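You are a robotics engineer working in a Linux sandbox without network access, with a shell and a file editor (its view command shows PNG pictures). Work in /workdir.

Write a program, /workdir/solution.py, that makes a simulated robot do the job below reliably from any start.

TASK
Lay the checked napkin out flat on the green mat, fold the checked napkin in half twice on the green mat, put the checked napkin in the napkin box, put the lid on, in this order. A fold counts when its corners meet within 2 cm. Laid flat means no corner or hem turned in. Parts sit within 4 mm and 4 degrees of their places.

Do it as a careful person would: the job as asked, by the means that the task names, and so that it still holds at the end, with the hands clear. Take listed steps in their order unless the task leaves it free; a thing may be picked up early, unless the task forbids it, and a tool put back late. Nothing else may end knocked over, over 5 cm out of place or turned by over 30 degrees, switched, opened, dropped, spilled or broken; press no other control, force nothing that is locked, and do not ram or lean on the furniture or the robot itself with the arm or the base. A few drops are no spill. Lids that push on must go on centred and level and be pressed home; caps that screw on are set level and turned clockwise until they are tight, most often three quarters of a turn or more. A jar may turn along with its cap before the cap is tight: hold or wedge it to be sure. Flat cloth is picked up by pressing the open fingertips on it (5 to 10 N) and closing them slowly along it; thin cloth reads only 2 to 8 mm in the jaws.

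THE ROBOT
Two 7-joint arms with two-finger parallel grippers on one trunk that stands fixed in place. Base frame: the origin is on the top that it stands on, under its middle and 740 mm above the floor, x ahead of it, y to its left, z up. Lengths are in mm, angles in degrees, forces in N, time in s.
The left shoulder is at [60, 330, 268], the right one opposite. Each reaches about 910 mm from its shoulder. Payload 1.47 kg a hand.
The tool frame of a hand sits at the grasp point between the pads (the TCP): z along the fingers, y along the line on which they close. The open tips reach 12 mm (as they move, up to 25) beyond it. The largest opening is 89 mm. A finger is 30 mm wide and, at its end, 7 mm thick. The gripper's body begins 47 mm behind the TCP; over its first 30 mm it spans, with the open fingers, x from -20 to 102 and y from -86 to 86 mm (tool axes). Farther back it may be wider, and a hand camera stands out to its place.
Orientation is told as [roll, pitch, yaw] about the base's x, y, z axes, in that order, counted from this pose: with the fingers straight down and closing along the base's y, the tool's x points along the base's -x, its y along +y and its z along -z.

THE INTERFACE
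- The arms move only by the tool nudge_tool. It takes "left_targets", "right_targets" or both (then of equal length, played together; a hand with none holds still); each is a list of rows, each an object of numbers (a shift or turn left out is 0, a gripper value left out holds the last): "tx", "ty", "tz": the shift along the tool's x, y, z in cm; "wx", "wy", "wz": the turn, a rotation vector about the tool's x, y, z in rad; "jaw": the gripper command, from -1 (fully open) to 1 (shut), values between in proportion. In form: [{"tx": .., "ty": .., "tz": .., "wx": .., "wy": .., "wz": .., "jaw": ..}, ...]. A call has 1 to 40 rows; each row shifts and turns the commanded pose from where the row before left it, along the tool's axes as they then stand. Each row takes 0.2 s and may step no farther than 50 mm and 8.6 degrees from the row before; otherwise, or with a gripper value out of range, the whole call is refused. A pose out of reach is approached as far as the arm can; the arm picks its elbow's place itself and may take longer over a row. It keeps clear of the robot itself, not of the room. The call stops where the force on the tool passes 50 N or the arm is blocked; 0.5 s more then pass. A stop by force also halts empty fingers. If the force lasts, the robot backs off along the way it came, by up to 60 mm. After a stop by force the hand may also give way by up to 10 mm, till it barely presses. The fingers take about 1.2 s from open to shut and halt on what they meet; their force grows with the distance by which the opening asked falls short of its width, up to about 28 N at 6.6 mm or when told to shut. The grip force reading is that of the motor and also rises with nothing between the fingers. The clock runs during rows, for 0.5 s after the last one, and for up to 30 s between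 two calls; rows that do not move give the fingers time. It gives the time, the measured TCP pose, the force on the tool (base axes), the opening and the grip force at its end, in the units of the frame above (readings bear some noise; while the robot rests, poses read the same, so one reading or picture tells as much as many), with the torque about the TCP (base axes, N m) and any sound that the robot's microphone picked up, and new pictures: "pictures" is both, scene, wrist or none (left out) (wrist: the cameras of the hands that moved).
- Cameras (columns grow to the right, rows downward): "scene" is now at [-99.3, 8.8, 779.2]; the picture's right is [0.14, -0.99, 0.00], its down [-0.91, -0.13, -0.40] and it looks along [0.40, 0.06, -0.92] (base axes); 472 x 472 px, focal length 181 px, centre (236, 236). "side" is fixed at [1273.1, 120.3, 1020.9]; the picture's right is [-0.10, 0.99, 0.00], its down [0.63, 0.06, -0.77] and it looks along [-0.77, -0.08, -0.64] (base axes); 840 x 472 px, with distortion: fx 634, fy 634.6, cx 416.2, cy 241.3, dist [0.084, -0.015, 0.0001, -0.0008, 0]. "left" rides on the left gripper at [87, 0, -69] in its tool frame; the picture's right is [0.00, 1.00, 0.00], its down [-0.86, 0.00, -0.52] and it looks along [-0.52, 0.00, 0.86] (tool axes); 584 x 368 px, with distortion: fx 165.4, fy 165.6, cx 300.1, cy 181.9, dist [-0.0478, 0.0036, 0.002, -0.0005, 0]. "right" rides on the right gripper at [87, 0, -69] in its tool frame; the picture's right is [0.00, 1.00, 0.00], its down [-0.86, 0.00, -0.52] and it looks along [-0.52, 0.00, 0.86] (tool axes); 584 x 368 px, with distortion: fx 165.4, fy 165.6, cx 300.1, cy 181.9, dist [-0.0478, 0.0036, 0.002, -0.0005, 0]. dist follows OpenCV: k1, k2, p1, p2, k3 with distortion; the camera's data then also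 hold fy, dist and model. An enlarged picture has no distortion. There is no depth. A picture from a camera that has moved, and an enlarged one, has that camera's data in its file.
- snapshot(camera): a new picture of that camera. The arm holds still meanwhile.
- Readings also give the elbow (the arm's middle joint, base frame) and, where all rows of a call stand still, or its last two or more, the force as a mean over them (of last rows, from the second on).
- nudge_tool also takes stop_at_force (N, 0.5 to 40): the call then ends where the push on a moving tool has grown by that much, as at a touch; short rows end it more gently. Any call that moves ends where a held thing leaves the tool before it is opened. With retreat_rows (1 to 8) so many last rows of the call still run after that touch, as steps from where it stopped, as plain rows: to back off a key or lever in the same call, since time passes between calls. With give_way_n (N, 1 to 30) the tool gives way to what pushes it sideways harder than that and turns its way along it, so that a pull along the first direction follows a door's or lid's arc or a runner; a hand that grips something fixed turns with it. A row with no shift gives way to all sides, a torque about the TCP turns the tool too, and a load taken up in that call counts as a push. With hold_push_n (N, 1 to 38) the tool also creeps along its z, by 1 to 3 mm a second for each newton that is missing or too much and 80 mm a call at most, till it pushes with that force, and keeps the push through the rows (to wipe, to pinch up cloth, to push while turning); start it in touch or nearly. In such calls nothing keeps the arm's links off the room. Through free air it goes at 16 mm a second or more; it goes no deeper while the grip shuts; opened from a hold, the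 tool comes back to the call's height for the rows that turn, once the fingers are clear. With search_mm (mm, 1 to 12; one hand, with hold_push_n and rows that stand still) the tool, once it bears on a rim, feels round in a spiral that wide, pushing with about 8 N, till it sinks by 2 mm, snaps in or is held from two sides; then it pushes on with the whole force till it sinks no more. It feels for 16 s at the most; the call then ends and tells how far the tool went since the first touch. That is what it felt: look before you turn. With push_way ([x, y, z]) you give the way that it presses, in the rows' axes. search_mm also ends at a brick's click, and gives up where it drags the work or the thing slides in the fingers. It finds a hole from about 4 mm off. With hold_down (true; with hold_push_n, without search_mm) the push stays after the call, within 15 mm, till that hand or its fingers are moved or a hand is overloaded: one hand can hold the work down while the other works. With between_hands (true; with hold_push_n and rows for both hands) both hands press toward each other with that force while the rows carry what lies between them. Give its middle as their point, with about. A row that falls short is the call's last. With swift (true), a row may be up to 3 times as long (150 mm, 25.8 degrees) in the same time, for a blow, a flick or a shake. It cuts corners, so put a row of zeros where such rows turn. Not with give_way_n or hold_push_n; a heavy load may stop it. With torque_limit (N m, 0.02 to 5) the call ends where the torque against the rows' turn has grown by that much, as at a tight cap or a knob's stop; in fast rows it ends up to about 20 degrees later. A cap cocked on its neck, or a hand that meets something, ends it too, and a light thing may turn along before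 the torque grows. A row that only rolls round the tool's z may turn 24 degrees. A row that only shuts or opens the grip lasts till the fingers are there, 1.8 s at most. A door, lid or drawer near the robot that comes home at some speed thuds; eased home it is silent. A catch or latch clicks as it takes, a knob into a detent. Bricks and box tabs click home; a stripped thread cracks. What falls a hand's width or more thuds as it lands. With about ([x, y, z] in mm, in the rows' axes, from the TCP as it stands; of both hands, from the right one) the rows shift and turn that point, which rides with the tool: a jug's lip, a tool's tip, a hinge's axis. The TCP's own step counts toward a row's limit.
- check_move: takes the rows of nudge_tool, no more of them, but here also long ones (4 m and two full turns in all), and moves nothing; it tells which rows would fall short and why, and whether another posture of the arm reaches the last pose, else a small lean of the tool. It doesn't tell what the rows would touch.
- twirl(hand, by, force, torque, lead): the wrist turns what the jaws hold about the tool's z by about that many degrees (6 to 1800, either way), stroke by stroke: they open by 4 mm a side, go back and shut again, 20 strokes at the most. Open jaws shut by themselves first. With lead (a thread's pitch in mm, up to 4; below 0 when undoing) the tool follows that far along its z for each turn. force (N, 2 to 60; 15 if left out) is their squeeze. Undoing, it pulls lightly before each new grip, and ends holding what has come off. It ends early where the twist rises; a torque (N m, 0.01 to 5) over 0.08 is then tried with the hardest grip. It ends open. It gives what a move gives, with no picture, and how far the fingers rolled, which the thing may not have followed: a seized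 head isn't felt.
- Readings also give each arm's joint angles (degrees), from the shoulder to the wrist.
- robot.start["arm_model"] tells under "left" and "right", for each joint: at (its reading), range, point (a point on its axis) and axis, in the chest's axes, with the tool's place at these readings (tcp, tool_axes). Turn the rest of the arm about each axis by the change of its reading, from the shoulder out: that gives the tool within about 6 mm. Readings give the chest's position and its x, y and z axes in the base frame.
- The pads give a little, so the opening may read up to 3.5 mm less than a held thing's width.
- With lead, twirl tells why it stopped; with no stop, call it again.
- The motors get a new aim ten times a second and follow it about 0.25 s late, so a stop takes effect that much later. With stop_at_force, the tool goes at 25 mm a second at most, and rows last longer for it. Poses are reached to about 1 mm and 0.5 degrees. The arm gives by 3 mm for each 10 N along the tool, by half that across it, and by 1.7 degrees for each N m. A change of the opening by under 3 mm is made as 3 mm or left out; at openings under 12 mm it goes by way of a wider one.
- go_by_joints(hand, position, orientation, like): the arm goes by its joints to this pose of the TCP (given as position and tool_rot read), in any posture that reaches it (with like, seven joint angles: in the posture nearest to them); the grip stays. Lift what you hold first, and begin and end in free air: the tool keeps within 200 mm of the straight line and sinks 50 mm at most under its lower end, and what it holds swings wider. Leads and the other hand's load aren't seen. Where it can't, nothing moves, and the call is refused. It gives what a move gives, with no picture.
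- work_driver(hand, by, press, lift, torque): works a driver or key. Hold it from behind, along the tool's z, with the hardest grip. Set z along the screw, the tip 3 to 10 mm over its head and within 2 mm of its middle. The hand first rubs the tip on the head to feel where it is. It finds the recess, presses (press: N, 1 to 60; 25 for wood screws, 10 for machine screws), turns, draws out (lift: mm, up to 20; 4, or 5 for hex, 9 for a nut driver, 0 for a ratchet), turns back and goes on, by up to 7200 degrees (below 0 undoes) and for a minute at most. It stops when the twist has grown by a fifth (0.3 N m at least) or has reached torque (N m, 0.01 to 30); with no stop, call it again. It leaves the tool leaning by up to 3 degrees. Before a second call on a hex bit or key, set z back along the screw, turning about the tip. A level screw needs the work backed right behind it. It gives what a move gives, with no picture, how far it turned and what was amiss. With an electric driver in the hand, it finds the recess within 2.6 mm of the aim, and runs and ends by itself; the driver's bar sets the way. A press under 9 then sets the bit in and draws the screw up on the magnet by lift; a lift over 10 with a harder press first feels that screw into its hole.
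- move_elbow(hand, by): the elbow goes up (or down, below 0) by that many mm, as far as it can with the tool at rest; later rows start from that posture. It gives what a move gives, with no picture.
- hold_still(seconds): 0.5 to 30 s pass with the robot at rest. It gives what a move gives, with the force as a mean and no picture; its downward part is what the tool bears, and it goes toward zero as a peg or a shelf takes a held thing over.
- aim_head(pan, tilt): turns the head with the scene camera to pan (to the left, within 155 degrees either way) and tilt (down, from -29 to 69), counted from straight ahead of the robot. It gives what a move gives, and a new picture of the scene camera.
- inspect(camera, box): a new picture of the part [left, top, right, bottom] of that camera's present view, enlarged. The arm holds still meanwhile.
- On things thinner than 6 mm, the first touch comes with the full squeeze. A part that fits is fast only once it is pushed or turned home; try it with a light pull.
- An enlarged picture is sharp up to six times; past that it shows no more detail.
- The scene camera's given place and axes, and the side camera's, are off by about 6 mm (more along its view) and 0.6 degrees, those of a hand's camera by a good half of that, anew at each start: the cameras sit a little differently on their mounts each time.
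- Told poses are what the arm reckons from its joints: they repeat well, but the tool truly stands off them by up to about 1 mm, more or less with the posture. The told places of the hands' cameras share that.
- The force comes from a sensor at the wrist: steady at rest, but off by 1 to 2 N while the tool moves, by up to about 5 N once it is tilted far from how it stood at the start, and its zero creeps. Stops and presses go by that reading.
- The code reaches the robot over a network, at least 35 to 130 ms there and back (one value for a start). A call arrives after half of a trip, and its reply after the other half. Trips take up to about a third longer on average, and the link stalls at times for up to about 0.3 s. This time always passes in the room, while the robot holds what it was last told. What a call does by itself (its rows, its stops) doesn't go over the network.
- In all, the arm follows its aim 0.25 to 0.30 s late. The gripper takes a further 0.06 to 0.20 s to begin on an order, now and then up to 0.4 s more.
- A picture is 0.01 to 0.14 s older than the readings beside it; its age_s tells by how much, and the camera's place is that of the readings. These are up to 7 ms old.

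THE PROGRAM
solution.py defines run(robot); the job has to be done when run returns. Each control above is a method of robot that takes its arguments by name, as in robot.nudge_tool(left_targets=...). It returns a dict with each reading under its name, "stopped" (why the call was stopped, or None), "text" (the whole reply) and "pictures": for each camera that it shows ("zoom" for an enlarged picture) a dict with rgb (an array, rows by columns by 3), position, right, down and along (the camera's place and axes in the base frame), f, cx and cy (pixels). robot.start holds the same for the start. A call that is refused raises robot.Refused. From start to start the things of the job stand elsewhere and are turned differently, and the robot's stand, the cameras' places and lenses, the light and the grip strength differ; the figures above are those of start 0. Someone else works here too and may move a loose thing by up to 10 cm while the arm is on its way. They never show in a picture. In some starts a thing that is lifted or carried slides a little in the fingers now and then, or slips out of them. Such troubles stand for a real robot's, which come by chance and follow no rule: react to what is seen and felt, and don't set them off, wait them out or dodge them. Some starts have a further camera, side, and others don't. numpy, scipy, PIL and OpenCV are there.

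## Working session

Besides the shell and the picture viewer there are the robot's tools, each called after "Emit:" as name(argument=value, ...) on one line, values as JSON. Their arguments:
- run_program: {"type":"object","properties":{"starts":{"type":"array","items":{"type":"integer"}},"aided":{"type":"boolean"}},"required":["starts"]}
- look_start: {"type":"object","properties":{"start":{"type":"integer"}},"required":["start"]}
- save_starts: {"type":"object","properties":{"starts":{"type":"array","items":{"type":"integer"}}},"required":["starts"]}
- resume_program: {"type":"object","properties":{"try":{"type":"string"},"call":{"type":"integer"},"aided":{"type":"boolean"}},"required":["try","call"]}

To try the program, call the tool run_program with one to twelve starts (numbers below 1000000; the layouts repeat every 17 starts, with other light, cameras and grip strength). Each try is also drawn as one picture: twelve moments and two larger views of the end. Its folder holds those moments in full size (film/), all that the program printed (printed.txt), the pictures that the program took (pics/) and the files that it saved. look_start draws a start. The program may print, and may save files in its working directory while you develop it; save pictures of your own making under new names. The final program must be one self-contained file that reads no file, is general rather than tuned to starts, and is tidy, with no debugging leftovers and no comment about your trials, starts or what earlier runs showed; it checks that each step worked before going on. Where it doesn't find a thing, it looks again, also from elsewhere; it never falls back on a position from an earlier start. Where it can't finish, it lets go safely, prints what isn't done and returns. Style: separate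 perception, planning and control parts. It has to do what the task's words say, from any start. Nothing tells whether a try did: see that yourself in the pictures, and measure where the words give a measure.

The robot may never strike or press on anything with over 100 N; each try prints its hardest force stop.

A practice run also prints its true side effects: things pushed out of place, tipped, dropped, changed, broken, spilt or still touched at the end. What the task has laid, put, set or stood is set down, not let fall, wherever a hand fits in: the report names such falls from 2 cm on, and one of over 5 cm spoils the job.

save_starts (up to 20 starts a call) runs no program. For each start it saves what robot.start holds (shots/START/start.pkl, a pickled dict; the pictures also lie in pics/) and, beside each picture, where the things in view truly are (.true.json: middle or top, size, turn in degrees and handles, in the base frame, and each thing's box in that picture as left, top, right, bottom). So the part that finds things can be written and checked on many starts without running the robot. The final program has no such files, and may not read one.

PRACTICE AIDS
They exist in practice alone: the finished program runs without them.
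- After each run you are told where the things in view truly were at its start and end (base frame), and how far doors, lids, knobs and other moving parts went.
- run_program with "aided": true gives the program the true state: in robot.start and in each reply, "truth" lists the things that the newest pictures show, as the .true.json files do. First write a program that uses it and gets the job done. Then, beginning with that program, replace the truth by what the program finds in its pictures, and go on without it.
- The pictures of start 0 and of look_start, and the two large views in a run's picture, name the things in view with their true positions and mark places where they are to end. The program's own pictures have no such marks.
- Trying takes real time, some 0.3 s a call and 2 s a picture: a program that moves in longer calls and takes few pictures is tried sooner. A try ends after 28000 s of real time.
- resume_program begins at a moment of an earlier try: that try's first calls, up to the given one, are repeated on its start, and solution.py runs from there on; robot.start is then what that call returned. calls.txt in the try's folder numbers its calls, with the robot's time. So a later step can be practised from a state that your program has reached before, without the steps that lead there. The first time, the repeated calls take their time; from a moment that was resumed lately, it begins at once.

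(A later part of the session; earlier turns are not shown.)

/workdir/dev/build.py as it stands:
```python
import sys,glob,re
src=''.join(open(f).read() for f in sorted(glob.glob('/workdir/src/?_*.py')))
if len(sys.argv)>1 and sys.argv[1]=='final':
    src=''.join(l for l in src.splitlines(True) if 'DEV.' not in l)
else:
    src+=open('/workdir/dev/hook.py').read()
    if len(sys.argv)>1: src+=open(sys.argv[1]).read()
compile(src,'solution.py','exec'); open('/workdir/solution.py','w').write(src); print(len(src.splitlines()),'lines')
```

```bash
cd /workdir && cat src/e_job.py | head -420
```

```text
# ======================================================================================
# The job
# ======================================================================================

OWN_HAND = {'box': 'left', 'lid': 'right'}
STEPS = ('lay the napkin flat', 'fold it in half', 'fold it in half again', 'put it in the box', 'put the lid on')
HEAD_TURNS = ((0, 58), (25, 55), (-25, 55), (0, 40))


class Job:
    def __init__(self, robot):
        self.arms = Arms(robot)
        self.eyes = Eyes(self.arms)
        self.mat = None
        self.blocks = {}
        self.homes = {}
        self.history = []
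        self.done = 0

    # ----- looking --------------------------------------------------------------------

    def search(self, find):
        """What a finder makes of the head camera's pictures, tried with the head turned several ways."""
        self.arms.travel({})
        for pan, tilt in HEAD_TURNS:
            found = find(self.eyes.turn_head(pan, tilt))
            if found is not None:
                return found
        found = find(self.view_from('right', survey_pose(np.array([420., -60.]))))
        if found is None:
            raise GiveUp('something that the job needs is not to be seen')
        return found

    def view_from(self, hand, pose):
        self.arms.travel({hand: pose})
        return self.eyes.snapshot(hand)

    def picture_of(self, block, hand, view):
        return self.eyes.close_up(hand, replace(block, side=block.side + 50).vertices(), view).picture

    def locate(self, name, hand, yaw=None):
        """Measures the box or the lid from straight above, following it if it has been moved."""
        for attempt in range(5):
            block = self.blocks[name]
            view = self.view_from(hand, hover_pose(hand, block.centre, 230, yaw))
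            rough = find_blocks(view).get(name)
            fitted = rough and fit_block([self.picture_of(rough, hand, view)], rough, self.eyes.mounts[hand])
            if fitted:
                found = fitted[0]
            else:
                found = rough or self.search(lambda seen: find_blocks(seen).get(name))
            self.blocks[name] = replace(found, yaw=block.yaw + wrap(found.yaw - block.yaw, 90))
            DEV.note('locate', name, bool(fitted), self.blocks[name])
            if fitted and length(found.centre - block.centre) < 40:
                return self.blocks[name]
        raise Setback(f'the {name} could not be measured')

    def calibrate(self, name):
        """Finds how a hand's camera sits on its mount, from views of a block at several turns and heights."""
        hand = OWN_HAND[name]
        for attempt in range(3):
            block = self.locate(name, hand)
            middle = easy_yaw(hand, block.centre)
            poses = [hover_pose(hand, block.centre + shift, z, middle + turn) for shift, z, turn in
                     (((50, 0), 340, 75), ((0, 0), 190, 75), ((0, 0), 190, -75), ((-40, 0), 340, -75))]
            pictures = [self.picture_of(block, hand, self.view_from(hand, pose)) for pose in poses]
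            fitted = fit_block(pictures, replace(block, side=(BOX if name == 'box' else LID).side),
                               self.eyes.mounts[hand], calibrate=True, reaches=(12, 6, 3, 3))
            DEV.note('calibrate', name, fitted)
            if fitted and length(fitted[0].centre - block.centre) < 12:
                self.blocks[name], self.eyes.mounts[hand] = fitted
                return

    def survey(self):
        """Looks at the napkin from above, once nothing else is in the way; beside the mat if it is not on it."""
        for shift in ((0, 0), (-30, -120), (-30, 100)):
            pose = survey_pose(work_centre(self.mat) + shift)
            view = self.view_from('right', pose)
            for name, block in intruders(find_blocks(view), self.blocks, self.mat).items():
                DEV.note('MOVED', name, block)
                self.blocks[name] = block
                self.park(name)
                view = self.view_from('right', pose)
            cloth = self.cloth_within('right', self.mat.low - 30, self.mat.high + 30, view)
            if cloth:
                return cloth
        box = self.blocks['box'].centre
        view = self.view_from('left', hover_pose('left', box - [60, 80], 370))
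        cloth = self.cloth_within('left', np.array([150, box[1] - 330]), box + 250, view)
        if not cloth:
            raise GiveUp('the napkin is not to be seen')
        return cloth

    def cloth_within(self, hand, low, high, view=None, least=0.1):
        rim = at_height(list(itertools.product(*zip(low, high))), 0)
        cloth = find_cloth(self.eyes.close_up(hand, rim, view), self.mat, window=(low, high))
        DEV.show(cloth) if cloth else None
        return cloth if cloth and cloth.share > least else None

    # ----- box and lid ----------------------------------------------------------------

    def take(self, name, hand, grip):
        opening = 26 if name == 'box' else 72
        self.arms.travel({hand: raised(grip)}, opening)
        self.arms.move([{hand: shifted(grip, z=32 if name == 'box' else 20)}])
        self.arms.move([{hand: grip}], step=5, stop_at_force=8)
        self.arms.wait([hand], opening=0)
        if not self.arms.holds(hand) or (self.arms.opening(hand) > 30) != (name == 'lid'):
            raise Setback(f'the grip on the {name} failed')

    def release(self, hand):
        self.arms.wait([hand], opening=min(self.arms.opening(hand) + 24, WIDE_OPEN), may_stop=True)
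        self.arms.move([{hand: raised(self.arms.aim[hand])}], step=25, may_stop=True)

    def set_down(self, hand):
        """Lowers the box or the lid, if a hand still holds it, until it stands, and lets go."""
        self.arms.wait([hand], 3, may_stop=True)
        pose = self.arms.aim[hand]
        if self.arms.holds(hand) and self.arms.squeezes(hand):
            self.arms.move([{hand: pose_at(pose, 38, pose[3])}], step=3, may_stop=True, stop_at_force=3)
        self.release(hand)

    def carry(self, name, hand, goal, obstacles=(), cloth=None):
        """Brings the box or the lid to a goal, just clear of the table, and sees that it got there."""
        for attempt in range(6):
            try:
                block = self.locate(name, hand)
                if length(block.centre - goal.centre) < 12 and abs(block.yaw - goal.yaw) < 5:
                    return
                others = [b.corners() for other, b in self.blocks.items() if other != name]
                route = plan_route(block, goal, others + list(obstacles), self.mat)
                poses = route and plan_carry(name, block, route, hand, cloth)
                if not poses:
                    raise GiveUp(f'there is no way to carry the {name}')
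                self.take(name, hand, poses[0])
                self.homes.setdefault(name, block)
                try:
                    self.arms.move([{hand: shifted(pose, z=8)} for pose in poses], step=30)
                    self.arms.move([{hand: poses[-1]}], step=3, may_stop=True, stop_at_force=3)
                finally:
                    self.blocks[name] = carried(block, poses[0], self.arms.aim[hand])
                self.release(hand)
            except Setback as setback:
                DEV.note('SETBACK', setback)
                self.set_down(hand)
        raise GiveUp(f'the {name} could not be moved')

    def park(self, name, cloth=None):
        """Puts the box or the lid on a free place beside the work."""
        hand, block = OWN_HAND[name], self.blocks[name]
        view = self.view_from(hand, hover_pose(hand, block.centre, 340))
        places, own = parking_places(name, block, self.mat), replace(block, side=260).corners()
        free = [p for p in places if clutter(view, replace(p, side=p.side + 50).corners(), own) < 0.03]
        self.carry(name, hand, free[0] if free else max(places, key=lambda p: p.centre[0]), cloth=cloth)

    def clear_mat(self):
        self.mat = self.search(find_mat)
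        for name in OWN_HAND:
            self.blocks[name] = self.search(lambda view: find_blocks(view).get(name))
        for name in OWN_HAND:
            self.calibrate(name)
        overview = self.view_from('right', survey_pose(work_centre(self.mat)))
        self.mat = find_mat(overview) or self.mat
        DEV.note('mat', self.mat)
        for name in OWN_HAND:
            self.park(name, find_cloth(overview, self.mat))

    # ----- laying flat ----------------------------------------------------------------

    def let_go(self):
        """Lowers whatever cloth the hands still hold onto the mat, opens them and lifts them clear."""
        arms, anyway = self.arms, dict(may_stop=True, guarded=False)
        holding = [hand for hand in HANDS if arms.opening(hand) < 12 and arms.holds(hand) and arms.aim[hand][2] > 45]
        empty = [hand for hand in HANDS if hand not in holding]
        if empty:
            arms.wait(empty, 2, max(30, *map(arms.opening, empty)), **anyway)
            arms.move([{hand: raised(arms.aim[hand]) for hand in empty}], **anyway)
        if holding:
            if empty:
                arms.move(plan_travel(arms.aim, {**arms.aim, empty[0]: REST[empty[0]]}), **anyway)
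            middle = np.mean([arms.aim[hand][:2] for hand in holding], 0)
            shift = np.clip(middle, work_centre(self.mat) - 70, work_centre(self.mat) + 70) - middle
            over = arms.stance(holding, shift)
            arms.move([over, {hand: pose_at(pose, TIP + 12, pose[3]) for hand, pose in over.items()}], step=25, **anyway)
            arms.wait(holding, 2, 30, **anyway)
            arms.move([{hand: raised(arms.aim[hand]) for hand in holding}], **anyway)

    def approach(self, lays, opening=None):
        """Brings the hands over the grasp of the first of the lays that the robot can carry out."""
        for lay in itertools.islice(lays, 12):
            start = lay.grasp.stance(lay.grasp.middle, 0)
            try:
                self.arms.travel(lifted(start, FREE_HEIGHT - TIP), opening or PINCH_OPENINGS[lay.hold.kind])
            except Setback as setback:
                DEV.note('SETBACK approach', setback)
                continue
            if self.arms.reaches([start] + lay.lift() + lay.stances()):
                DEV.plan(lay)
                return lay
        raise Setback('the napkin is out of reach')

    def lay_out(self, lay):
        """Lifts the napkin by a hold, draws it taut between the hands and trails it out on the mat."""
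        arms, hands = self.arms, lay.grasp.yaws
        arms.pinch(lay.grasp)
        arms.move(lay.lift())
        gap = arms.stretch(lay.hold.width - 2 * INSET + 14) if len(hands) == 2 else arms.wait(hands, 3)
        DEV.note('gap', lay.grasp.gap, '->', gap)
        arms.move(lay.stances(gap), step=25)
        if lay.hold.kind == 'hem':
            arms.smooth_out(hands, 25 * lay.course)
        else:
            arms.move([arms.stance(hands)] * 3 + [arms.stance(hands, z=40)], PINCH_OPENINGS[lay.hold.kind], step=15)
        self.history.append(lay)

    def sweep_edges(self, cloth):
        for hold in sweeping_holds(cloth):
            grasp = next(grasps_for(hold), None)
            if grasp is not None:
                DEV.note('plan sweep', hold.places)
                self.arms.travel({hand: raised(pose) for hand, pose in grasp.pinning(14, 0).items()}, 14)
                self.arms.sweep(grasp, 74)

    def lay_flat(self):
        """Unfolds the napkin until it lies flat on the mat, and gives it as it then lies."""
        touches = setbacks = 0
        swept = False
        for attempt in range(30):
            try:
                cloth = self.survey()
                DEV.stage(self, 'unfold')
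                flaw = unevenness(cloth)
                if flaw <= max(touches - 2, 0) and self.mat.margin(outer_square(cloth)) > 0:
                    return cloth
                touches += flaw < 30
                swept = flaw < 30 and not swept and bool(self.history) and self.history[-1].hold.kind == 'hem'
                if swept:
                    self.sweep_edges(cloth)
                else:
                    holds = unfolding_holds(cloth, self.blocks, self.history)
                    self.lay_out(self.approach(plan_unfolding(holds[setbacks % len(holds):], self.mat)))
                setbacks = 0
            except Setback as setback:
                DEV.note('SETBACK', setback)
                setbacks += 1
                self.let_go()
        raise GiveUp('the napkin would not lie flat')

    # ----- folding --------------------------------------------------------------------

    def lower_corners(self, lay, guesses, leeway):
        """The corners of the half that lies on the mat, each seen by the hand that will come down on it."""
        corners = []
        for hand, guess, other in zip(lay.grasp.yaws, guesses, guesses[::-1]):
            cloth = self.cloth_within(hand, guess - 95, guess + 95, least=0.02)
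            corner = cloth and cloth.corner_near(guess, lay.course, normal_toward(lay.course, other - guess), leeway)
            DEV.note('lower', hand, corner, 'guess', guess)
            if corner is None or length(corner - guess) > 2 * leeway:
                raise Setback('a lower corner is not to be seen')
            corners.append(corner)
        return corners

    def fold_over(self, lay, weights):
        """With the edge in hand, trails the free half onto the mat and lays the edge onto its corners."""
        self.arms.move(lay.lift(), step=35)
        self.arms.wait(HANDS, 4)
        self.arms.move(lay.stances(), step=18)
        run, height = lay.profile[-1]
        planned = lay.grasp.stance(lay.origin, 0, lay.turn, lay.hold.width)
        lower = self.lower_corners(lay, [pose[:2] for pose in planned.values()], leeway=45)
        aimed = aim_at_corners(lay, lower, weights)
        run = (lay.origin + run * lay.course - aimed.origin) @ aimed.course
        self.arms.move(replace(aimed, profile=[(0.5 * run + 6, 0.55 * height), (16, 18)]).stances(), step=15)
        aimed = aim_at_corners(lay, self.lower_corners(lay, lower, leeway=20), weights)
        self.arms.move(replace(aimed, profile=[(4, 8), (0, 4)]).stances(), step=8)
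        DEV.note('landed', aimed.origin, aimed.course)
        DEV.peek(self.arms, 'landed')
        self.arms.let_fall_outward(HANDS, aimed.course)
        DEV.peek(self.arms, 'released')
        self.arms.sweep(flattening_grasp(aimed), 66)
        DEV.peek(self.arms, 'swept')
        return self.survey()

    def fold_once(self, cloth):
        """Gives the folded napkin and the way from its hems to its crease."""
        lay = self.approach(first_folds(cloth, self.mat))
        self.arms.pinch(lay.grasp)
        cloth = self.fold_over(lay, weights=(0.5, 0.5))
        DEV.stage(self, 'folded once', lay.course)
        if not is_folded(cloth, 1):
            raise Setback('the first fold is askew')
        return cloth, lay.course

    def fold_again(self, cloth, toward_crease):
        """Folds the other way, aiming at the corner on the side where all four corners are to meet."""
        lay = self.approach(second_folds(cloth, self.mat), BITE + 10)
        self.arms.scoop(lay.grasp, thickness=1.6)
        weights = [0.8 if (place - lay.grasp.middle) @ toward_crease < 0 else 0.2 for place in lay.hold.places]
        cloth = self.fold_over(lay, weights)
        DEV.stage(self, 'folded twice', lay.course)
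        if not is_folded(cloth, 2):
            raise Setback('the second fold is askew')
        return cloth, lay.course

    # ----- packing --------------------------------------------------------------------

    def pack(self, cloth, toward_crease):
        box = self.locate('box', 'left')
        lay = self.approach(plan_packing(cloth, toward_crease, box), PACKING_BITE + 10)
        self.arms.scoop(lay.grasp, thickness=3.2)
        self.arms.move(lay.lift(), step=30)
        DEV.peek(self.arms, 'hanging')
        self.arms.move(lay.stances(), step=15)
        self.arms.let_fall_outward(lay.grasp.yaws, -lay.course)
        box = self.locate('box', 'left')
        view = self.view_from('left', hover_pose('left', box.centre - 87 * unit(box.centre - SHOULDER['left']), 260))
        DEV.stage(self, 'packed')
        DEV.save(view, 'packed')
        if not lies_in_box(view, box):
            raise Setback('the napkin does not lie folded in the box')

    def fold_and_pack(self):
        for attempt in range(4):
            try:
                self.done = 0
                cloth = self.lay_flat()
                self.done, self.history = 1, []
                cloth, toward_crease = self.fold_once(cloth)
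                self.done = 2
                cloth, toward_crease = self.fold_again(cloth, toward_crease)
                self.done = 3
                self.pack(cloth, toward_crease)
                self.done = 4
                return
            except Setback as setback:
                DEV.note('SETBACK round', setback)
                self.let_go()
        raise GiveUp('the napkin would not stay as it was laid')

    # ----- closing the box ------------------------------------------------------------

    def lid_in_hand(self, hand, lid, grip):
        """Measures where the lid hangs in the fingers."""
        pose = self.arms.measured(hand)
        rise = pose[2] - grip[2]
        expected = replace(carried(lid, grip, pose), foot=rise, top=LID.top + rise)
        fitted = fit_block([self.eyes.snapshot(hand).picture], expected, self.eyes.mounts[hand], reaches=(14, 6, 3))
        DEV.note('in hand', expected.centre, expected.yaw, fitted and (fitted[0].centre, fitted[0].yaw))
        return fitted[0] if fitted else expected

    def put_lid_on(self, hand):
        """Tells whether the lid went home; if it did not, it is put back on the table."""
        arms, box, lid = self.arms, self.locate('box', hand), self.locate('lid', hand)
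        plan = plan_capping(lid, box, hand)
        if plan is None:
            raise Setback('the lid is out of reach')
        grip, seat = plan
        self.take('lid', hand, grip)
        route = [{hand: shifted(riding_pose(grip, lid, place), z=z)} for place, z in plan_lid_route(lid, seat, box, self.mat)]
        try:
            arms.move(route + route[-1:], step=25)
        finally:
            self.blocks['lid'] = carried(lid, grip, arms.aim[hand])
        over = riding_pose(arms.measured(hand), self.lid_in_hand(hand, lid, grip), seat)
        arms.move([{hand: over}])
        arms.move([{hand: pose_at(over, grip[2] + 15, over[3])}], step=3, may_stop=True, stop_at_force=6)
        for force in (8, 18):
            arms.wait([hand], 5, hold_push_n=force)
            DEV.note('skirt', arms.measured(hand)[2] - grip[2])
        seated = arms.measured(hand)[2] - grip[2] < 25
        if not seated:
            arms.move([{hand: over}] + route[::-1], step=25)
            arms.move([{hand: grip}], step=3, may_stop=True, stop_at_force=3)
            self.blocks['lid'] = lid
        self.release(hand)
        return seated

    def close_box(self):
        """Brings the box back to where it stood and puts the lid on, handing the lid over if need be."""
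        self.carry('box', 'left', self.homes.get('box', self.blocks['box']))
        DEV.stage(self, 'box home')
        for attempt in range(7):
            hand = next((h for h in HANDS[::-1] if plan_capping(self.blocks['lid'], self.blocks['box'], h)), None)
            try:
                if hand is None:
                    self.carry('lid', 'right', relay_place(self.blocks['lid'], self.blocks['box'], self.mat))
                elif self.put_lid_on(hand):
                    self.done = 5
                    return
            except Setback as setback:
                DEV.note('SETBACK lid', setback)
                self.set_down(hand or 'right')
        raise GiveUp('the lid would not go on')


def run(robot):
    job = Job(robot)
    try:
        job.clear_mat()
        job.fold_and_pack()
        job.close_box()
        job.arms.travel({})
    except (Setback, GiveUp) as reason:
        DEV.note('TROUBLE', reason)
        job.let_go()
        if job.done < len(STEPS):
            print(f'Not done: {", ".join(STEPS[job.done:])}; {reason}.')
```

```bash
cd /workdir && cat src/e_job.py | tail -n +421; cat dev/hook.py; cat dev/t27.py; cat dev/sum.sh
```

```text
# ---- development hook (not in the final program) ----
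import time as _time, pickle as _pickle, glob as _glob, traceback as _tb, os as _os
np.set_printoptions(precision=1, suppress=True, linewidth=220)
class _Dev:
    def __init__(s): s.f=open('log.txt','a',buffering=1); s.n=0; s.k=0; s.t0=_time.time(); s.truth={}; s.clock=0; s.base=0
    def note(s,*a): print('  NOTE',*[round(float(x),1) if isinstance(x,(float,np.floating)) else x for x in a],file=s.f)
    def show(s,cloth,marks=None,text=''):
        t=cloth.top; im=np.ascontiguousarray(np.clip(t.rgb,0,255).astype(np.uint8)[::-1,::-1,::-1]); H,W=im.shape[:2]
        px=lambda p:(int(round(W-1-(p[1]-t.low[1])/t.step)),int(round(H-1-(p[0]-t.low[0])/t.step)))
        if marks is None: s.k+=1; s.cloth=cloth
        for c in cloth.corners:
            if c.quality>0.15: cv2.putText(im,'%d'%(c.quality*100),px(c.place-c.inward*24+[-6,14]),0,0.6,(0,0,255) if c.quality>0.4 else (255,0,0),2)
        for p in (marks if marks is not None else []): cv2.drawMarker(im,px(p),(0,0,0),cv2.MARKER_CROSS,16,2)
        for p in s.truth.get('checked napkin',{}).get('own_corners',[]): cv2.circle(im,px(p),3,(255,255,0),1)
        cv2.putText(im,f'call {s.n+s.base} '+text,(4,H-8),0,0.6,(255,255,255),2)
        cv2.imwrite(f'top_{s.k:02d}.png',im)
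        if text: s.note('plan',text)
    def plan(s,lay):
        s.show(s.cloth,lay.hold.places,f"{lay.hold.kind} w{lay.hold.width:.0f} {''.join(h[0] for h in lay.grasp.yaws)} t{lay.turn:.0f} c{heading(lay.course):.0f} {lay.profile[0][0]:.0f}")
    def save(s,view,tag): cv2.imwrite(f'peek_{s.n+s.base:04d}_{tag}.png',view.picture['rgb'][:,:,::-1])
    def stage(s,job,name,extra=None):
        if s.clock>MAXCLOCK and name=='unfold': raise GiveUp('dev time cap')
        st={k:v for k,v in job.__dict__.items() if k not in('arms','eyes')}; st['extra']=extra
        st['history']=[(l.hold.__dict__,l.grasp.yaws,l.turn,l.course,l.origin,l.profile) for l in job.history]
        st['blocks']={k:dict(v.__dict__) for k,v in job.blocks.items()}; st['homes']={k:dict(v.__dict__) for k,v in job.homes.items()}; st['mat']=dict(job.mat.__dict__)
        _pickle.dump((s.clock,st,job.eyes.mounts,job.arms.aim),open(f'state_{s.n+s.base:04d}.pkl','wb')); s.note('STAGE',name,'call',s.n+s.base)
    def restore(s,job,folder):
        clock=job.arms.readings['clock']; best=None
        for f in sorted(_glob.glob(f'/workdir/runs/{folder}/state_*.pkl')):
            d=_pickle.load(open(f,'rb'))
            if d[0]<=clock+0.3: best=d; s.base=int(f[-8:-4])
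        c,st,mounts,aim=best; job.__dict__.update(st); job.eyes.mounts=mounts
        job.blocks={k:Block(**v) for k,v in st['blocks'].items()}; job.homes={k:Block(**v) for k,v in st.get('homes',{}).items()}; job.mat=Mat(**st['mat'])
        job.history=[Lay(Grasp(Hold(**a),y),*r) for a,y,*r in st.get('history',[])]
        s.note('restored',c,clock)
    def peek(s,arms,tag,on=True,box=(210,130,390,270)):
        if PEEK and on:
            for h in HANDS:
                d=arms.call('inspect',camera=h,box=list(box)); cv2.imwrite(f'peek_{s.n+s.base:04d}_{tag}_{h[0]}.png',d['pictures']['zoom']['rgb'][:,:,::-1])
    def wrap(s,robot):
        dev=s
        class Proxy:
            start=robot.start; Refused=robot.Refused
            def __getattr__(p,name):
                def f(**k):
                    d=getattr(robot,name)(**k); dev.n+=1; dev.clock=d.get('clock',dev.clock)
                    opts={a:b for a,b in k.items() if 'targets' not in a}; rows=len(k.get('left_targets') or k.get('right_targets') or [])
                    hs=[h for h in HANDS if h+'_targets' in k and name!='check_move']
                    print(f"[{dev.n+dev.base} {_time.time()-dev.t0:.0f}s c{dev.clock}] {name[:5]} {rows or ''} {opts or ''}",*[f"{h[0]}:{np.array(d[h+'_position'])} {np.array(d[h+'_tool_rot'])} F{d[h+'_force']} M{d[h+'_moment']} o{d[h+'_opening']} g{d[h+'_gripper_force']:.0f} j{[round(x) for x in d[h+'_joint angles'][2::2]]}" for h in hs],file=dev.f)
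                    for l in d['text'].split('\n'):
                        if not l.startswith(('left_','right_','clock','chest','head ')) and 'times; it has' not in l and 'joints allow' not in l and l!='taken' and 'stops so far' not in l: print('    !',l,file=dev.f)
                    for t in d.get('truth') or []:
                        if 'centre' in t and d.get('pictures') and 'shirt' not in t['name']:
                            old=dev.truth.get(t['name']); dev.truth[t['name']]=t
                            if 'own_corners' in t:
                                if old is None or old['own_corners']!=t['own_corners']:
                                    C=np.array(t['own_corners']); D=np.linalg.norm(C[:,None]-C,axis=-1)
                                    print('  TRUE napkin',C.astype(int).tolist(),'open',t['lies_open'],'top',t['top_z'],'d',np.round(D[[0,1,2,3,0,1],[1,2,3,0,2,3]]).astype(int).tolist(),file=dev.f)
                            elif old is None or (old['centre'],old['yaw'])!=(t['centre'],t['yaw']): print('  TRUE',t['name'],t['centre'],t['yaw'],'tilt',t.get('tilt'),t.get('foot_top_z'),file=dev.f)
                    return d
                return f
        return Proxy()
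DEV=_Dev(); PEEK=True; MAXCLOCK=430
_run=run
def run(robot):
    try: (experiment if 'experiment' in globals() else _run)(DEV.wrap(robot))
    except Exception: DEV.note('EXCEPTION',_tb.format_exc()); print(_tb.format_exc()[-600:])
from lib import *
import time,itertools
S=load_src('abc')
for run in sys.argv[1:]:
    hist=[]
    for f in sorted(glob.glob(f'/workdir/runs/{run}/state_*.pkl')):
        call=int(f[-8:-4])
        try: cloth,mat,st,mounts,aim=survey_of(S,run,call)
        except Exception as e: continue
        blocks={k:S.Block(**v) for k,v in st['blocks'].items()}
        t=time.time()
        if not hist:
            n=pic_of(run,call); k=int(os.path.basename(n)[:3]); sn=glob.glob(f'/workdir/runs/{run}/pics/{k-1:03d}_right.png')
            if sn: print('  blocks',{k:(v.centre-blocks[k].centre) for k,v in S.find_blocks(S.View(load(sn[0]),mounts['right'])).items()},round(time.time()-t,1))
        t=time.time()
        holds=S.unfolding_holds(cloth,blocks,hist); lay=next(S.plan_unfolding(holds,mat),None)
        u=S.unevenness(cloth)
        print(run,call,'share %.2f flaw %.0f'%(cloth.share,u),[h.kind[0]+str(int(h.depth)) for h in holds][:7],lay and (lay.hold.kind,[id(h) for h in holds].index(id(lay.hold)),round(lay.turn),round(S.heading(lay.course)),round(lay.profile[0][0])),round(time.time()-t,1))
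        if u<=0:
            t=time.time(); l=next(S.first_folds(cloth,mat),None); print('   fold1',l and (l.turn,l.course,l.origin,l.hold.width),round(time.time()-t,1))
        if S.is_folded(cloth,1):
            t=time.time(); l=next(S.second_folds(cloth,mat),None); print('   fold2',l and (l.turn,l.course,l.origin,l.hold.width),round(time.time()-t,1))
        if S.is_folded(cloth,2):
            t=time.time(); l=next(S.plan_packing(cloth,np.array([1.,0]),blocks['box']),None); print('   pack',l and (l.turn,l.course,l.origin,l.hold.width),round(time.time()-t,1))
        if lay: hist.append(lay); cv2.imwrite(f'/tmp/t_{run}_{call:03d}.png',draw(cloth,lay.hold.places))
#!/bin/bash
# usage: sum.sh RUN starts...
r=$1; shift
for s in "$@"; do echo "=== $s"; grep -E "NOTE (plan|gap|SETBACK|TROUBLE|flat|FOLD|lower|skirt|STAGE [^u]|EXC|PACK|LID)|TRUE napkin \[|^    !" runs/${r}_start$s/log.txt | grep -v "changed by as much" | sed -e 's/  NOTE //; s/  TRUE napkin /   T /; s/; the commanded pose.*//; s/, /,/g' | cut -c1-150; done
```

```bash
cd /workdir/dev && sed -i 's/^        blocks={k:S.Block/        if cloth is None: continue\n        blocks={k:S.Block/' t27.py && python3 t27.py 022_start12 022_start14 022_start15 022_start7 2>&1 | cut -c1-200 | tail -60; cd ..; python3 dev/build.py; nproc; free -g | head -2
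```

```text
  blocks {'box': array([-1.8, -0.5]), 'lid': array([-2.2, 13.8])} 0.1
022_start12 73 share 0.23 flaw 221 ['h39', 't39', 't39', 't39', 't39', 't39', 't39'] ('heap', 0, -160, 90, -450) 0.1
022_start12 86 share 0.44 flaw 162 ['l39', 'l39', 't39', 't39', 't39', 't39', 't39'] ('loose', 0, 7, 0, -256) 0.1
022_start12 99 share 0.40 flaw 144 ['l39', 'l39', 't39', 't39', 't39', 't39', 't39'] ('loose', 0, 62, 180, -344) 0.2
022_start12 113 share 0.41 flaw 178 ['l39', 't39', 't39', 't39', 't39', 't39', 't39'] ('loose', 0, -10, 0, -264) 0.2
022_start12 129 share 0.49 flaw 180 ['l39', 'l39', 'l39', 't39', 't39', 't39', 't39'] ('loose', 2, -47, -90, -264) 0.2
022_start12 142 share 0.48 flaw 177 ['l39', 'l39', 't39', 't39', 't39', 't39', 'h39'] ('loose', 1, 6, -90, -264) 0.2
022_start12 156 share 0.44 flaw 209 ['t39', 't39', 't39', 't39', 'h39'] ('tip', 0, -22, 90, -450) 0.1
022_start12 169 share 0.52 flaw 152 ['l39', 'l39', 'l39', 'l39', 't39', 't39', 't39'] ('loose', 1, -2, 0, -256) 0.4
022_start12 182 share 0.49 flaw 185 ['l39', 'l39', 't39', 't39', 't39', 't39', 't39'] ('loose', 0, 99, 180, -344) 0.2
022_start12 211 share 0.51 flaw 130 ['t39', 'h39'] ('tip', 0, -3, 90, -450) 0.1
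  blocks {'box': array([-4.6,  1.5]), 'lid': array([ 5.1, 11. ])} 0.1
022_start14 73 share 0.28 flaw 154 ['t39', 'h39', 't39', 't39', 't39', 't39', 't39'] ('tip', 0, -170, 90, -450) 0.1
022_start14 88 share 0.54 flaw 105 ['l39', 'l39', 't39', 't39', 't39', 't39', 't39'] ('loose', 0, 5, 0, -296) 0.2
022_start14 101 share 0.69 flaw 73 ['l39', 'l39', 'h15', 'h15', 'l39', 't39', 't39'] ('loose', 0, -44, 180, -344) 0.2
022_start14 120 share 1.05 flaw -1 ['h15', 'h15', 'h15', 'h15', 'h15', 'h15', 'h15'] ('hem', 0, -1, 0, -368) 0.3
   fold1 (-89.79776205751928, array([ 0., -1.]), array([390.,   7.]), 314.265217171833) 0.1
022_start14 142 share 0.54 flaw 146 ['l39', 'l39', 'l39', 'l39', 't39', 't39', 't39'] ('loose', 0, -88, 180, -344) 0.3
   fold2 (0.5120904801915458, array([-1.,  0.]), array([467., -70.]), 162.21518387381113) 0.0
022_start14 165 share 0.29 flaw 139 ['t39', 't39', 't39', 't39', 't39', 'h39'] ('tip', 0, 39, 90, -450) 0.1
   pack (-8.31769172604018, array([1., 0.]), array([348.6, 314. ]), 155.34312802824502) 0.0
022_start14 201 share 0.31 flaw 139 ['t39', 't39', 'h39'] ('tip', 0, -105, 90, -450) 0.2
  blocks {'box': array([ 0.5, -0.4]), 'lid': array([-3. ,  9.6])} 0.1
022_start15 84 share 0.23 flaw 196 ['t39', 'h39', 't39', 't39', 't39', 't39', 't39'] ('tip', 0, -126, 90, -450) 0.1
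022_start15 97 share 0.38 flaw 237 ['l21', 'l39', 'l39', 'l39', 't39', 't39', 't39'] ('loose', 3, -14, 0, -264) 0.2
022_start15 110 share 0.56 flaw 142 ['l39', 'l39', 'l39', 't39', 't39', 't39', 't39'] ('tip', 4, -53, 90, -450) 0.2
022_start15 123 share 0.68 flaw 107 ['l21', 'l21', 'l39', 'l39', 'h15', 'h15', 'l39'] ('loose', 0, 5, 180, -322) 0.4
022_start15 139 share 1.01 flaw 8 ['h15', 'h15', 'h15', 'h15', 'l39', 'l39', 'l39'] ('hem', 0, 2, 0, -368) 0.3
022_start15 152 share 0.95 flaw 24 ['h15', 'h15', 'h15', 'h15', 'l39', 'l39', 'l39'] ('hem', 0, -87, 0, -368) 0.3
022_start15 165 share 0.91 flaw 17 ['h15', 'h15', 'h15', 'h15', 'h15', 'h15', 'l39'] ('hem', 0, -91, 0, -368) 0.4
022_start15 180 share 0.93 flaw 11 ['h15', 'h15', 'h15', 'h15', 'l39', 'l39', 'l39'] ('hem', 0, 0, 180, -328) 0.3
022_start15 194 share 0.90 flaw 46 ['h15', 'h15', 'h15', 'h15', 'l39', 'l39', 'l39'] ('hem', 0, -3, 0, -368) 0.3
022_start15 207 share 0.44 flaw 132 ['t39', 't39', 't39', 't39', 't39', 't39', 'h39'] ('tip', 0, -16, 90, -450) 0.1
022_start15 236 share 0.12 flaw 188 ['h39'] None 0.1
  blocks {'box': array([ 0.3, -0.2]), 'lid': array([-2.1,  9.5])} 0.1
022_start7 85 share 0.25 flaw 155 ['t39', 'h39', 't39', 't39', 't39', 't39', 't39'] ('tip', 0, -155, 90, -450) 0.1
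022_start7 99 share 0.43 flaw 158 ['l39', 'l39', 't39', 't39', 't39', 't39', 't39'] ('loose', 0, -4, 180, -296) 0.2
022_start7 113 share 0.56 flaw 85 ['l39', 'l39', 'l39', 'l39', 't39', 't39', 't39'] ('loose', 0, 33, 0, -344) 0.2
022_start7 126 share 0.51 flaw 106 ['l39', 'l39', 't39', 't39', 't39', 't39', 't39'] ('loose', 0, -6, 0, -344) 0.1
022_start7 141 share 0.53 flaw 124 ['l39', 't39', 't39', 't39', 't39', 'h39'] ('tip', 1, -4, 90, -450) 0.1
022_start7 154 share 0.56 flaw 228 ['l39', 'l39', 'l39', 'l39', 't39', 't39', 't39'] ('loose', 0, 0, 0, -296) 0.2
022_start7 169 share 0.98 flaw 16 ['h15', 'h15', 'h15', 'h15', 'h15', 'h15', 'l39'] ('hem', 0, 0, 180, -368) 0.3
022_start7 184 share 1.03 flaw -1 ['h15', 'h15', 'h15', 'h15', 'h15', 'h15', 'h15'] ('hem', 0, 1, 0, -368) 0.4
   fold1 (0.3130300734278535, array([ 0., -1.]), array([390.,  77.]), 308.34947176615697) 0.1
022_start7 206 share 0.53 flaw 146 ['l39', 'l39', 'l39', 'l39', 't39', 't39', 't39'] ('loose', 0, 89, 180, -344) 0.3
   fold2 (-3.6272187854046365, array([1., 0.]), array([313.,   0.]), 156.4595940302182) 0.0
022_start7 236 share 0.40 flaw 209 ['t39', 't39', 't39', 'h39'] ('tip', 0, -80, 90, -450) 0.2
1870 lines
2
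               total        used        free      shared  buff/cache   available
Mem:               3           0           3           0           0           3
```

Emit:
run_program(starts=[0,1,2,3,4,5,7,8,9,12,14,15], aided=true)

```text
start 0: the program ran to its end; ended at 451 s after 236 calls; force stops 0; side effects: none; picture: runs/027_start0/film.png
truly, at the start (base frame, mm): checked napkin middle [336.0, -126.0, 21.0], its own corners [[425.0, -151.0, 1.0], [345.0, -53.0, 2.0], [364.0, -71.0, 24.0], [273.0, -226.0, 24.0]], 20% lying open; green mat top [265.0, -100.0, 0.0], turned 90.0 degrees; napkin box top [253.0, 158.0, 4.0], turned -163.0 degrees; napkin box middle [253.0, 158.0, 20.0], turned -163.0 degrees; bow lid middle [307.0, -322.0, 22.0], turned -24.0 degrees
truly, at the end (base frame, mm): checked napkin middle [302.0, -26.0, 2.0], its own corners [[446.0, 134.0, 11.0], [454.0, -169.0, 4.0], [198.0, -188.0, 2.0], [195.0, 123.0, 1.0]], 87% lying open; green mat top [265.0, -100.0, 0.0], turned 90.0 degrees; napkin box top [315.0, 364.0, 4.0], turned -180.0 degrees; napkin box middle [315.0, 364.0, 20.0], turned -180.0 degrees; bow lid middle [313.0, -405.0, 22.0], turned 0.0 degrees
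Not done: lay the napkin flat, fold it in half, fold it in half again, put it in the box, put the lid on; dev time cap.

start 1: the program ran to its end; ended at 452 s after 264 calls; force stops 0; side effects: none; picture: runs/027_start1/film.png
truly, at the start (base frame, mm): checked napkin middle [405.0, -17.0, 20.0], its own corners [[493.0, -36.0, 1.0], [412.0, 34.0, 1.0], [434.0, 27.0, 42.0], [357.0, -143.0, 26.0]], 23% lying open; green mat top [365.0, 0.0, 0.0], turned 90.0 degrees; napkin box top [404.0, 256.0, 4.0], turned -71.0 degrees; napkin box middle [404.0, 256.0, 20.0], turned -71.0 degrees; bow lid middle [346.0, -241.0, 22.0], turned 1.0 degrees
truly, at the end (base frame, mm): checked napkin middle [399.0, -14.0, 2.0], its own corners [[271.0, -191.0, 10.0], [230.0, 124.0, 1.0], [526.0, 156.0, 1.0], [547.0, -124.0, 1.0]], 90% lying open; green mat top [365.0, 0.0, 0.0], turned 90.0 degrees; napkin box top [393.0, 386.0, 4.0], turned -90.0 degrees; napkin box middle [393.0, 386.0, 20.0], turned -90.0 degrees; bow lid middle [341.0, -385.0, 22.0], turned 1.0 degrees
Not done: lay the napkin flat, fold it in half, fold it in half again, put it in the box, put the lid on; dev time cap.

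start 2: the program ran to its end; ended at 455 s after 249 calls; force stops 0; side effects: tee tub was pushed out of place; picture: runs/027_start2/film.png
truly, at the start (base frame, mm): checked napkin middle [410.0, 13.0, 20.0], its own corners [[490.0, -5.0, 9.0], [449.0, 87.0, 1.0], [453.0, 63.0, 6.0], [338.0, -107.0, 23.0]], 23% lying open; green mat top [365.0, 50.0, 0.0], turned 90.0 degrees; napkin box top [456.0, 231.0, 4.0], turned 88.0 degrees; napkin box middle [456.0, 231.0, 20.0], turned 88.0 degrees; bow lid middle [358.0, -209.0, 22.0], turned 138.0 degrees
truly, at the end (base frame, mm): checked napkin middle [443.0, -5.0, 2.0], its own corners [[367.0, 146.0, 1.0], [365.0, -150.0, 1.0], [443.0, -160.0, 3.0], [444.0, 149.0, 12.0]], 64% lying open; green mat top [365.0, 50.0, 0.0], turned 90.0 degrees; napkin box top [461.0, 385.0, 4.0], turned 90.0 degrees; napkin box middle [461.0, 385.0, 20.0], turned 90.0 degrees; bow lid middle [438.0, -384.0, 22.0], turned -178.0 degrees
Not done: lay the napkin flat, fold it in half, fold it in half again, put it in the box, put the lid on; dev time cap.

start 3: the program ran to its end; ended at 436 s after 264 calls; force stops 0; side effects: none; picture: runs/027_start3/film.png
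truly, at the start (base frame, mm): checked napkin middle [316.0, 19.0, 19.0], its own corners [[391.0, -25.0, 1.0], [338.0, 65.0, 1.0], [356.0, 58.0, 36.0], [243.0, -88.0, 6.0]], 22% lying open; green mat top [315.0, 0.0, 0.0], turned 90.0 degrees; napkin box top [345.0, 248.0, 4.0], turned -158.0 degrees; napkin box middle [345.0, 248.0, 20.0], turned -158.0 degrees; bow lid middle [368.0, -260.0, 22.0], turned -38.0 degrees
truly, at the end (base frame, mm): checked napkin middle [367.0, 120.0, 10.0], its own corners [[346.0, 106.0, 3.0], [282.0, 146.0, 4.0], [270.0, 145.0, 1.0], [337.0, 108.0, 2.0]], 25% lying open; green mat top [315.0, 0.0, 0.0], turned 90.0 degrees; napkin box top [339.0, 385.0, 4.0], turned -180.0 degrees; napkin box middle [339.0, 385.0, 20.0], turned -180.0 degrees; bow lid middle [364.0, -384.0, 22.0], turned 0.0 degrees
Not done: lay the napkin flat, fold it in half, fold it in half again, put it in the box, put the lid on; dev time cap.

start 4: the program ran to its end; ended at 442 s after 263 calls; force stops 0; side effects: none; picture: runs/027_start4/film.png
truly, at the start (base frame, mm): checked napkin middle [270.0, 39.0, 20.0], its own corners [[358.0, 31.0, 5.0], [271.0, 86.0, 1.0], [282.0, 94.0, 1.0], [211.0, -85.0, 1.0]], 21% lying open; green mat top [265.0, 50.0, 0.0], turned 90.0 degrees; napkin box top [288.0, 306.0, 4.0], turned -10.0 degrees; napkin box middle [288.0, 306.0, 20.0], turned -10.0 degrees; bow lid middle [280.0, -213.0, 22.0], turned -101.0 degrees
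truly, at the end (base frame, mm): checked napkin middle [302.0, -2.0, 2.0], its own corners [[453.0, 153.0, 5.0], [439.0, -148.0, 1.0], [176.0, -161.0, 1.0], [172.0, 151.0, 5.0]], 92% lying open; green mat top [265.0, 50.0, 0.0], turned 90.0 degrees; napkin box top [314.0, 383.0, 4.0], turned 0.0 degrees; napkin box middle [314.0, 383.0, 20.0], turned 0.0 degrees; bow lid middle [364.0, -384.0, 22.0], turned -87.0 degrees
Not done: lay the napkin flat, fold it in half, fold it in half again, put it in the box, put the lid on; dev time cap.

start 5: the program ran to its end; ended at 436 s after 233 calls; force stops 0; side effects: none; picture: runs/027_start5/film.png
truly, at the start (base frame, mm): checked napkin middle [448.0, -49.0, 23.0], its own corners [[507.0, -119.0, 2.0], [511.0, 0.0, 1.0], [505.0, -35.0, 13.0], [332.0, -116.0, 1.0]], 21% lying open; green mat top [365.0, -50.0, 0.0], turned 90.0 degrees; napkin box top [398.0, 225.0, 4.0], turned 141.0 degrees; napkin box middle [398.0, 225.0, 20.0], turned 141.0 degrees; bow lid middle [436.0, -314.0, 22.0], turned -29.0 degrees
truly, at the end (base frame, mm): checked napkin middle [377.0, 11.0, 2.0], its own corners [[231.0, 172.0, 4.0], [522.0, 146.0, 1.0], [521.0, -153.0, 11.0], [266.0, -108.0, 1.0]], 95% lying open; green mat top [365.0, -50.0, 0.0], turned 90.0 degrees; napkin box top [392.0, 385.0, 4.0], turned 180.0 degrees; napkin box middle [392.0, 385.0, 20.0], turned 180.0 degrees; bow lid middle [442.0, -385.0, 22.0], turned 0.0 degrees
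Not done: lay the napkin flat, fold it in half, fold it in half again, put it in the box, put the lid on; dev time cap.

start 7: the program ran to its end; ended at 458 s after 245 calls; force stops 0; side effects: none; picture: runs/027_start7/film.png
truly, at the start (base frame, mm): checked napkin middle [375.0, -5.0, 21.0], its own corners [[469.0, -28.0, 4.0], [386.0, 41.0, 1.0], [404.0, 44.0, 28.0], [352.0, -124.0, 5.0]], 22% lying open; green mat top [415.0, 0.0, 0.0], turned 90.0 degrees; napkin box top [516.0, 263.0, 4.0], turned -10.0 degrees; napkin box middle [516.0, 263.0, 20.0], turned -10.0 degrees; bow lid middle [467.0, -303.0, 22.0], turned 89.0 degrees
truly, at the end (base frame, mm): checked napkin middle [380.0, -4.0, 2.0], its own corners [[224.0, -161.0, 1.0], [234.0, 152.0, 10.0], [533.0, 151.0, 3.0], [524.0, -146.0, 19.0]], 97% lying open; green mat top [415.0, 0.0, 0.0], turned 90.0 degrees; napkin box top [512.0, 385.0, 4.0], turned 0.0 degrees; napkin box middle [512.0, 385.0, 20.0], turned 0.0 degrees; bow lid middle [466.0, -384.0, 22.0], turned 90.0 degrees
Not done: lay the napkin flat, fold it in half, fold it in half again, put it in the box, put the lid on; dev time cap.

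start 8: the program ran to its end; ended at 435 s after 229 calls; force stops 0; side effects: none; picture: runs/027_start8/film.png
truly, at the start (base frame, mm): checked napkin middle [383.0, -50.0, 22.0], its own corners [[463.0, -90.0, 1.0], [407.0, 15.0, 1.0], [423.0, -12.0, 23.0], [300.0, -149.0, 12.0]], 18% lying open; green mat top [315.0, -50.0, 0.0], turned 90.0 degrees; napkin box top [309.0, 169.0, 4.0], turned -151.0 degrees; napkin box middle [309.0, 169.0, 20.0], turned -151.0 degrees; bow lid middle [294.0, -331.0, 22.0], turned 148.0 degrees
truly, at the end (base frame, mm): checked napkin middle [369.0, -1.0, 7.0], its own corners [[387.0, -203.0, 14.0], [365.0, 8.0, 1.0], [369.0, 221.0, 6.0], [420.0, -70.0, 24.0]], 35% lying open; green mat top [315.0, -50.0, 0.0], turned 90.0 degrees; napkin box top [312.0, 385.0, 4.0], turned -180.0 degrees; napkin box middle [312.0, 385.0, 20.0], turned -180.0 degrees; bow lid middle [310.0, -384.0, 22.0], turned -180.0 degrees
Not done: lay the napkin flat, fold it in half, fold it in half again, put it in the box, put the lid on; dev time cap.

start 9: the program ran to its end; ended at 484 s after 276 calls; force stops 0; side effects: none; picture: runs/027_start9/film.png
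truly, at the start (base frame, mm): checked napkin middle [324.0, -57.0, 23.0], its own corners [[401.0, -113.0, 1.0], [350.0, -38.0, 0.0], [375.0, -25.0, 16.0], [212.0, -136.0, 1.0]], 21% lying open; green mat top [315.0, -50.0, 0.0], turned 90.0 degrees; napkin box top [337.0, 121.0, 4.0], turned 168.0 degrees; napkin box middle [337.0, 121.0, 20.0], turned 168.0 degrees; bow lid middle [318.0, -288.0, 22.0], turned 57.0 degrees
truly, at the end (base frame, mm): checked napkin middle [325.0, 25.0, 4.0], its own corners [[180.0, 123.0, 10.0], [182.0, 86.0, 4.0], [477.0, 80.0, 3.0], [488.0, 82.0, 4.0]], 50% lying open; green mat top [315.0, -50.0, 0.0], turned 90.0 degrees; napkin box top [339.0, 385.0, 4.0], turned -180.0 degrees; napkin box middle [339.0, 385.0, 20.0], turned -180.0 degrees; bow lid middle [312.0, -385.0, 22.0], turned 90.0 degrees
Not done: lay the napkin flat, fold it in half, fold it in half again, put it in the box, put the lid on; dev time cap.

start 12: the program ran to its end; ended at 453 s after 246 calls; force stops 0; side effects: none; picture: runs/027_start12/film.png
truly, at the start (base frame, mm): checked napkin middle [239.0, -25.0, 19.0], its own corners [[325.0, -36.0, 7.0], [257.0, 25.0, 1.0], [266.0, 30.0, 20.0], [156.0, -124.0, 1.0]], 21% lying open; green mat top [265.0, -50.0, 0.0], turned 90.0 degrees; napkin box top [312.0, 223.0, 4.0], turned 57.0 degrees; napkin box middle [312.0, 223.0, 20.0], turned 57.0 degrees; bow lid middle [390.0, -433.0, 22.0], turned -173.0 degrees
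truly, at the end (base frame, mm): checked napkin middle [300.0, 0.0, 3.0], its own corners [[445.0, 159.0, 1.0], [449.0, -146.0, 7.0], [189.0, -164.0, 2.0], [211.0, 148.0, 8.0]], 85% lying open; green mat top [265.0, -50.0, 0.0], turned 90.0 degrees; napkin box top [315.0, 385.0, 4.0], turned 90.0 degrees; napkin box middle [315.0, 385.0, 20.0], turned 90.0 degrees; bow lid middle [392.0, -433.0, 22.0], turned 179.0 degrees
Not done: lay the napkin flat, fold it in half, fold it in half again, put it in the box, put the lid on; dev time cap.

start 14: the program ran to its end; ended at 446 s after 255 calls; force stops 0; side effects: none; picture: runs/027_start14/film.png
truly, at the start (base frame, mm): checked napkin middle [410.0, -187.0, 19.0], its own corners [[499.0, -215.0, 1.0], [413.0, -126.0, 1.0], [421.0, -163.0, 52.0], [374.0, -323.0, 3.0]], 25% lying open; green mat top [415.0, -150.0, 0.0], turned 90.0 degrees; napkin box top [431.0, 63.0, 4.0], turned -30.0 degrees; napkin box middle [431.0, 63.0, 20.0], turned -30.0 degrees; bow lid middle [411.0, -434.0, 22.0], turned 27.0 degrees
truly, at the end (base frame, mm): checked napkin middle [407.0, -80.0, 1.0], its own corners [[568.0, 68.0, 11.0], [259.0, 82.0, 2.0], [245.0, -225.0, 1.0], [536.0, -229.0, 1.0]], 97% lying open; green mat top [415.0, -150.0, 0.0], turned 90.0 degrees; napkin box top [439.0, 316.0, 4.0], turned 0.0 degrees; napkin box middle [439.0, 316.0, 20.0], turned 0.0 degrees; bow lid middle [413.0, -456.0, 22.0], turned 0.0 degrees
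Not done: lay the napkin flat, fold it in half, fold it in half again, put it in the box, put the lid on; dev time cap.

start 15: the program ran to its end; ended at 455 s after 249 calls; force stops 0; side effects: none; picture: runs/027_start15/film.png
truly, at the start (base frame, mm): checked napkin middle [538.0, -164.0, 21.0], its own corners [[619.0, -196.0, 7.0], [552.0, -105.0, 1.0], [579.0, -123.0, 8.0], [471.0, -268.0, 2.0]], 21% lying open; green mat top [465.0, -200.0, 0.0], turned 90.0 degrees; napkin box top [453.0, 89.0, 4.0], turned 167.0 degrees; napkin box middle [453.0, 89.0, 20.0], turned 167.0 degrees; bow lid middle [510.0, -434.0, 22.0], turned 98.0 degrees
truly, at the end (base frame, mm): checked napkin middle [424.0, -48.0, 3.0], its own corners [[580.0, 32.0, 1.0], [578.0, 4.0, 11.0], [268.0, 4.0, 4.0], [272.0, 18.0, 12.0]], 52% lying open; green mat top [465.0, -200.0, 0.0], turned 90.0 degrees; napkin box top [444.0, 263.0, 4.0], turned 180.0 degrees; napkin box middle [444.0, 263.0, 20.0], turned 180.0 degrees; bow lid middle [521.0, -507.0, 22.0], turned 90.0 degrees
Not done: lay the napkin flat, fold it in half, fold it in half again, put it in the box, put the lid on; dev time cap.
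```

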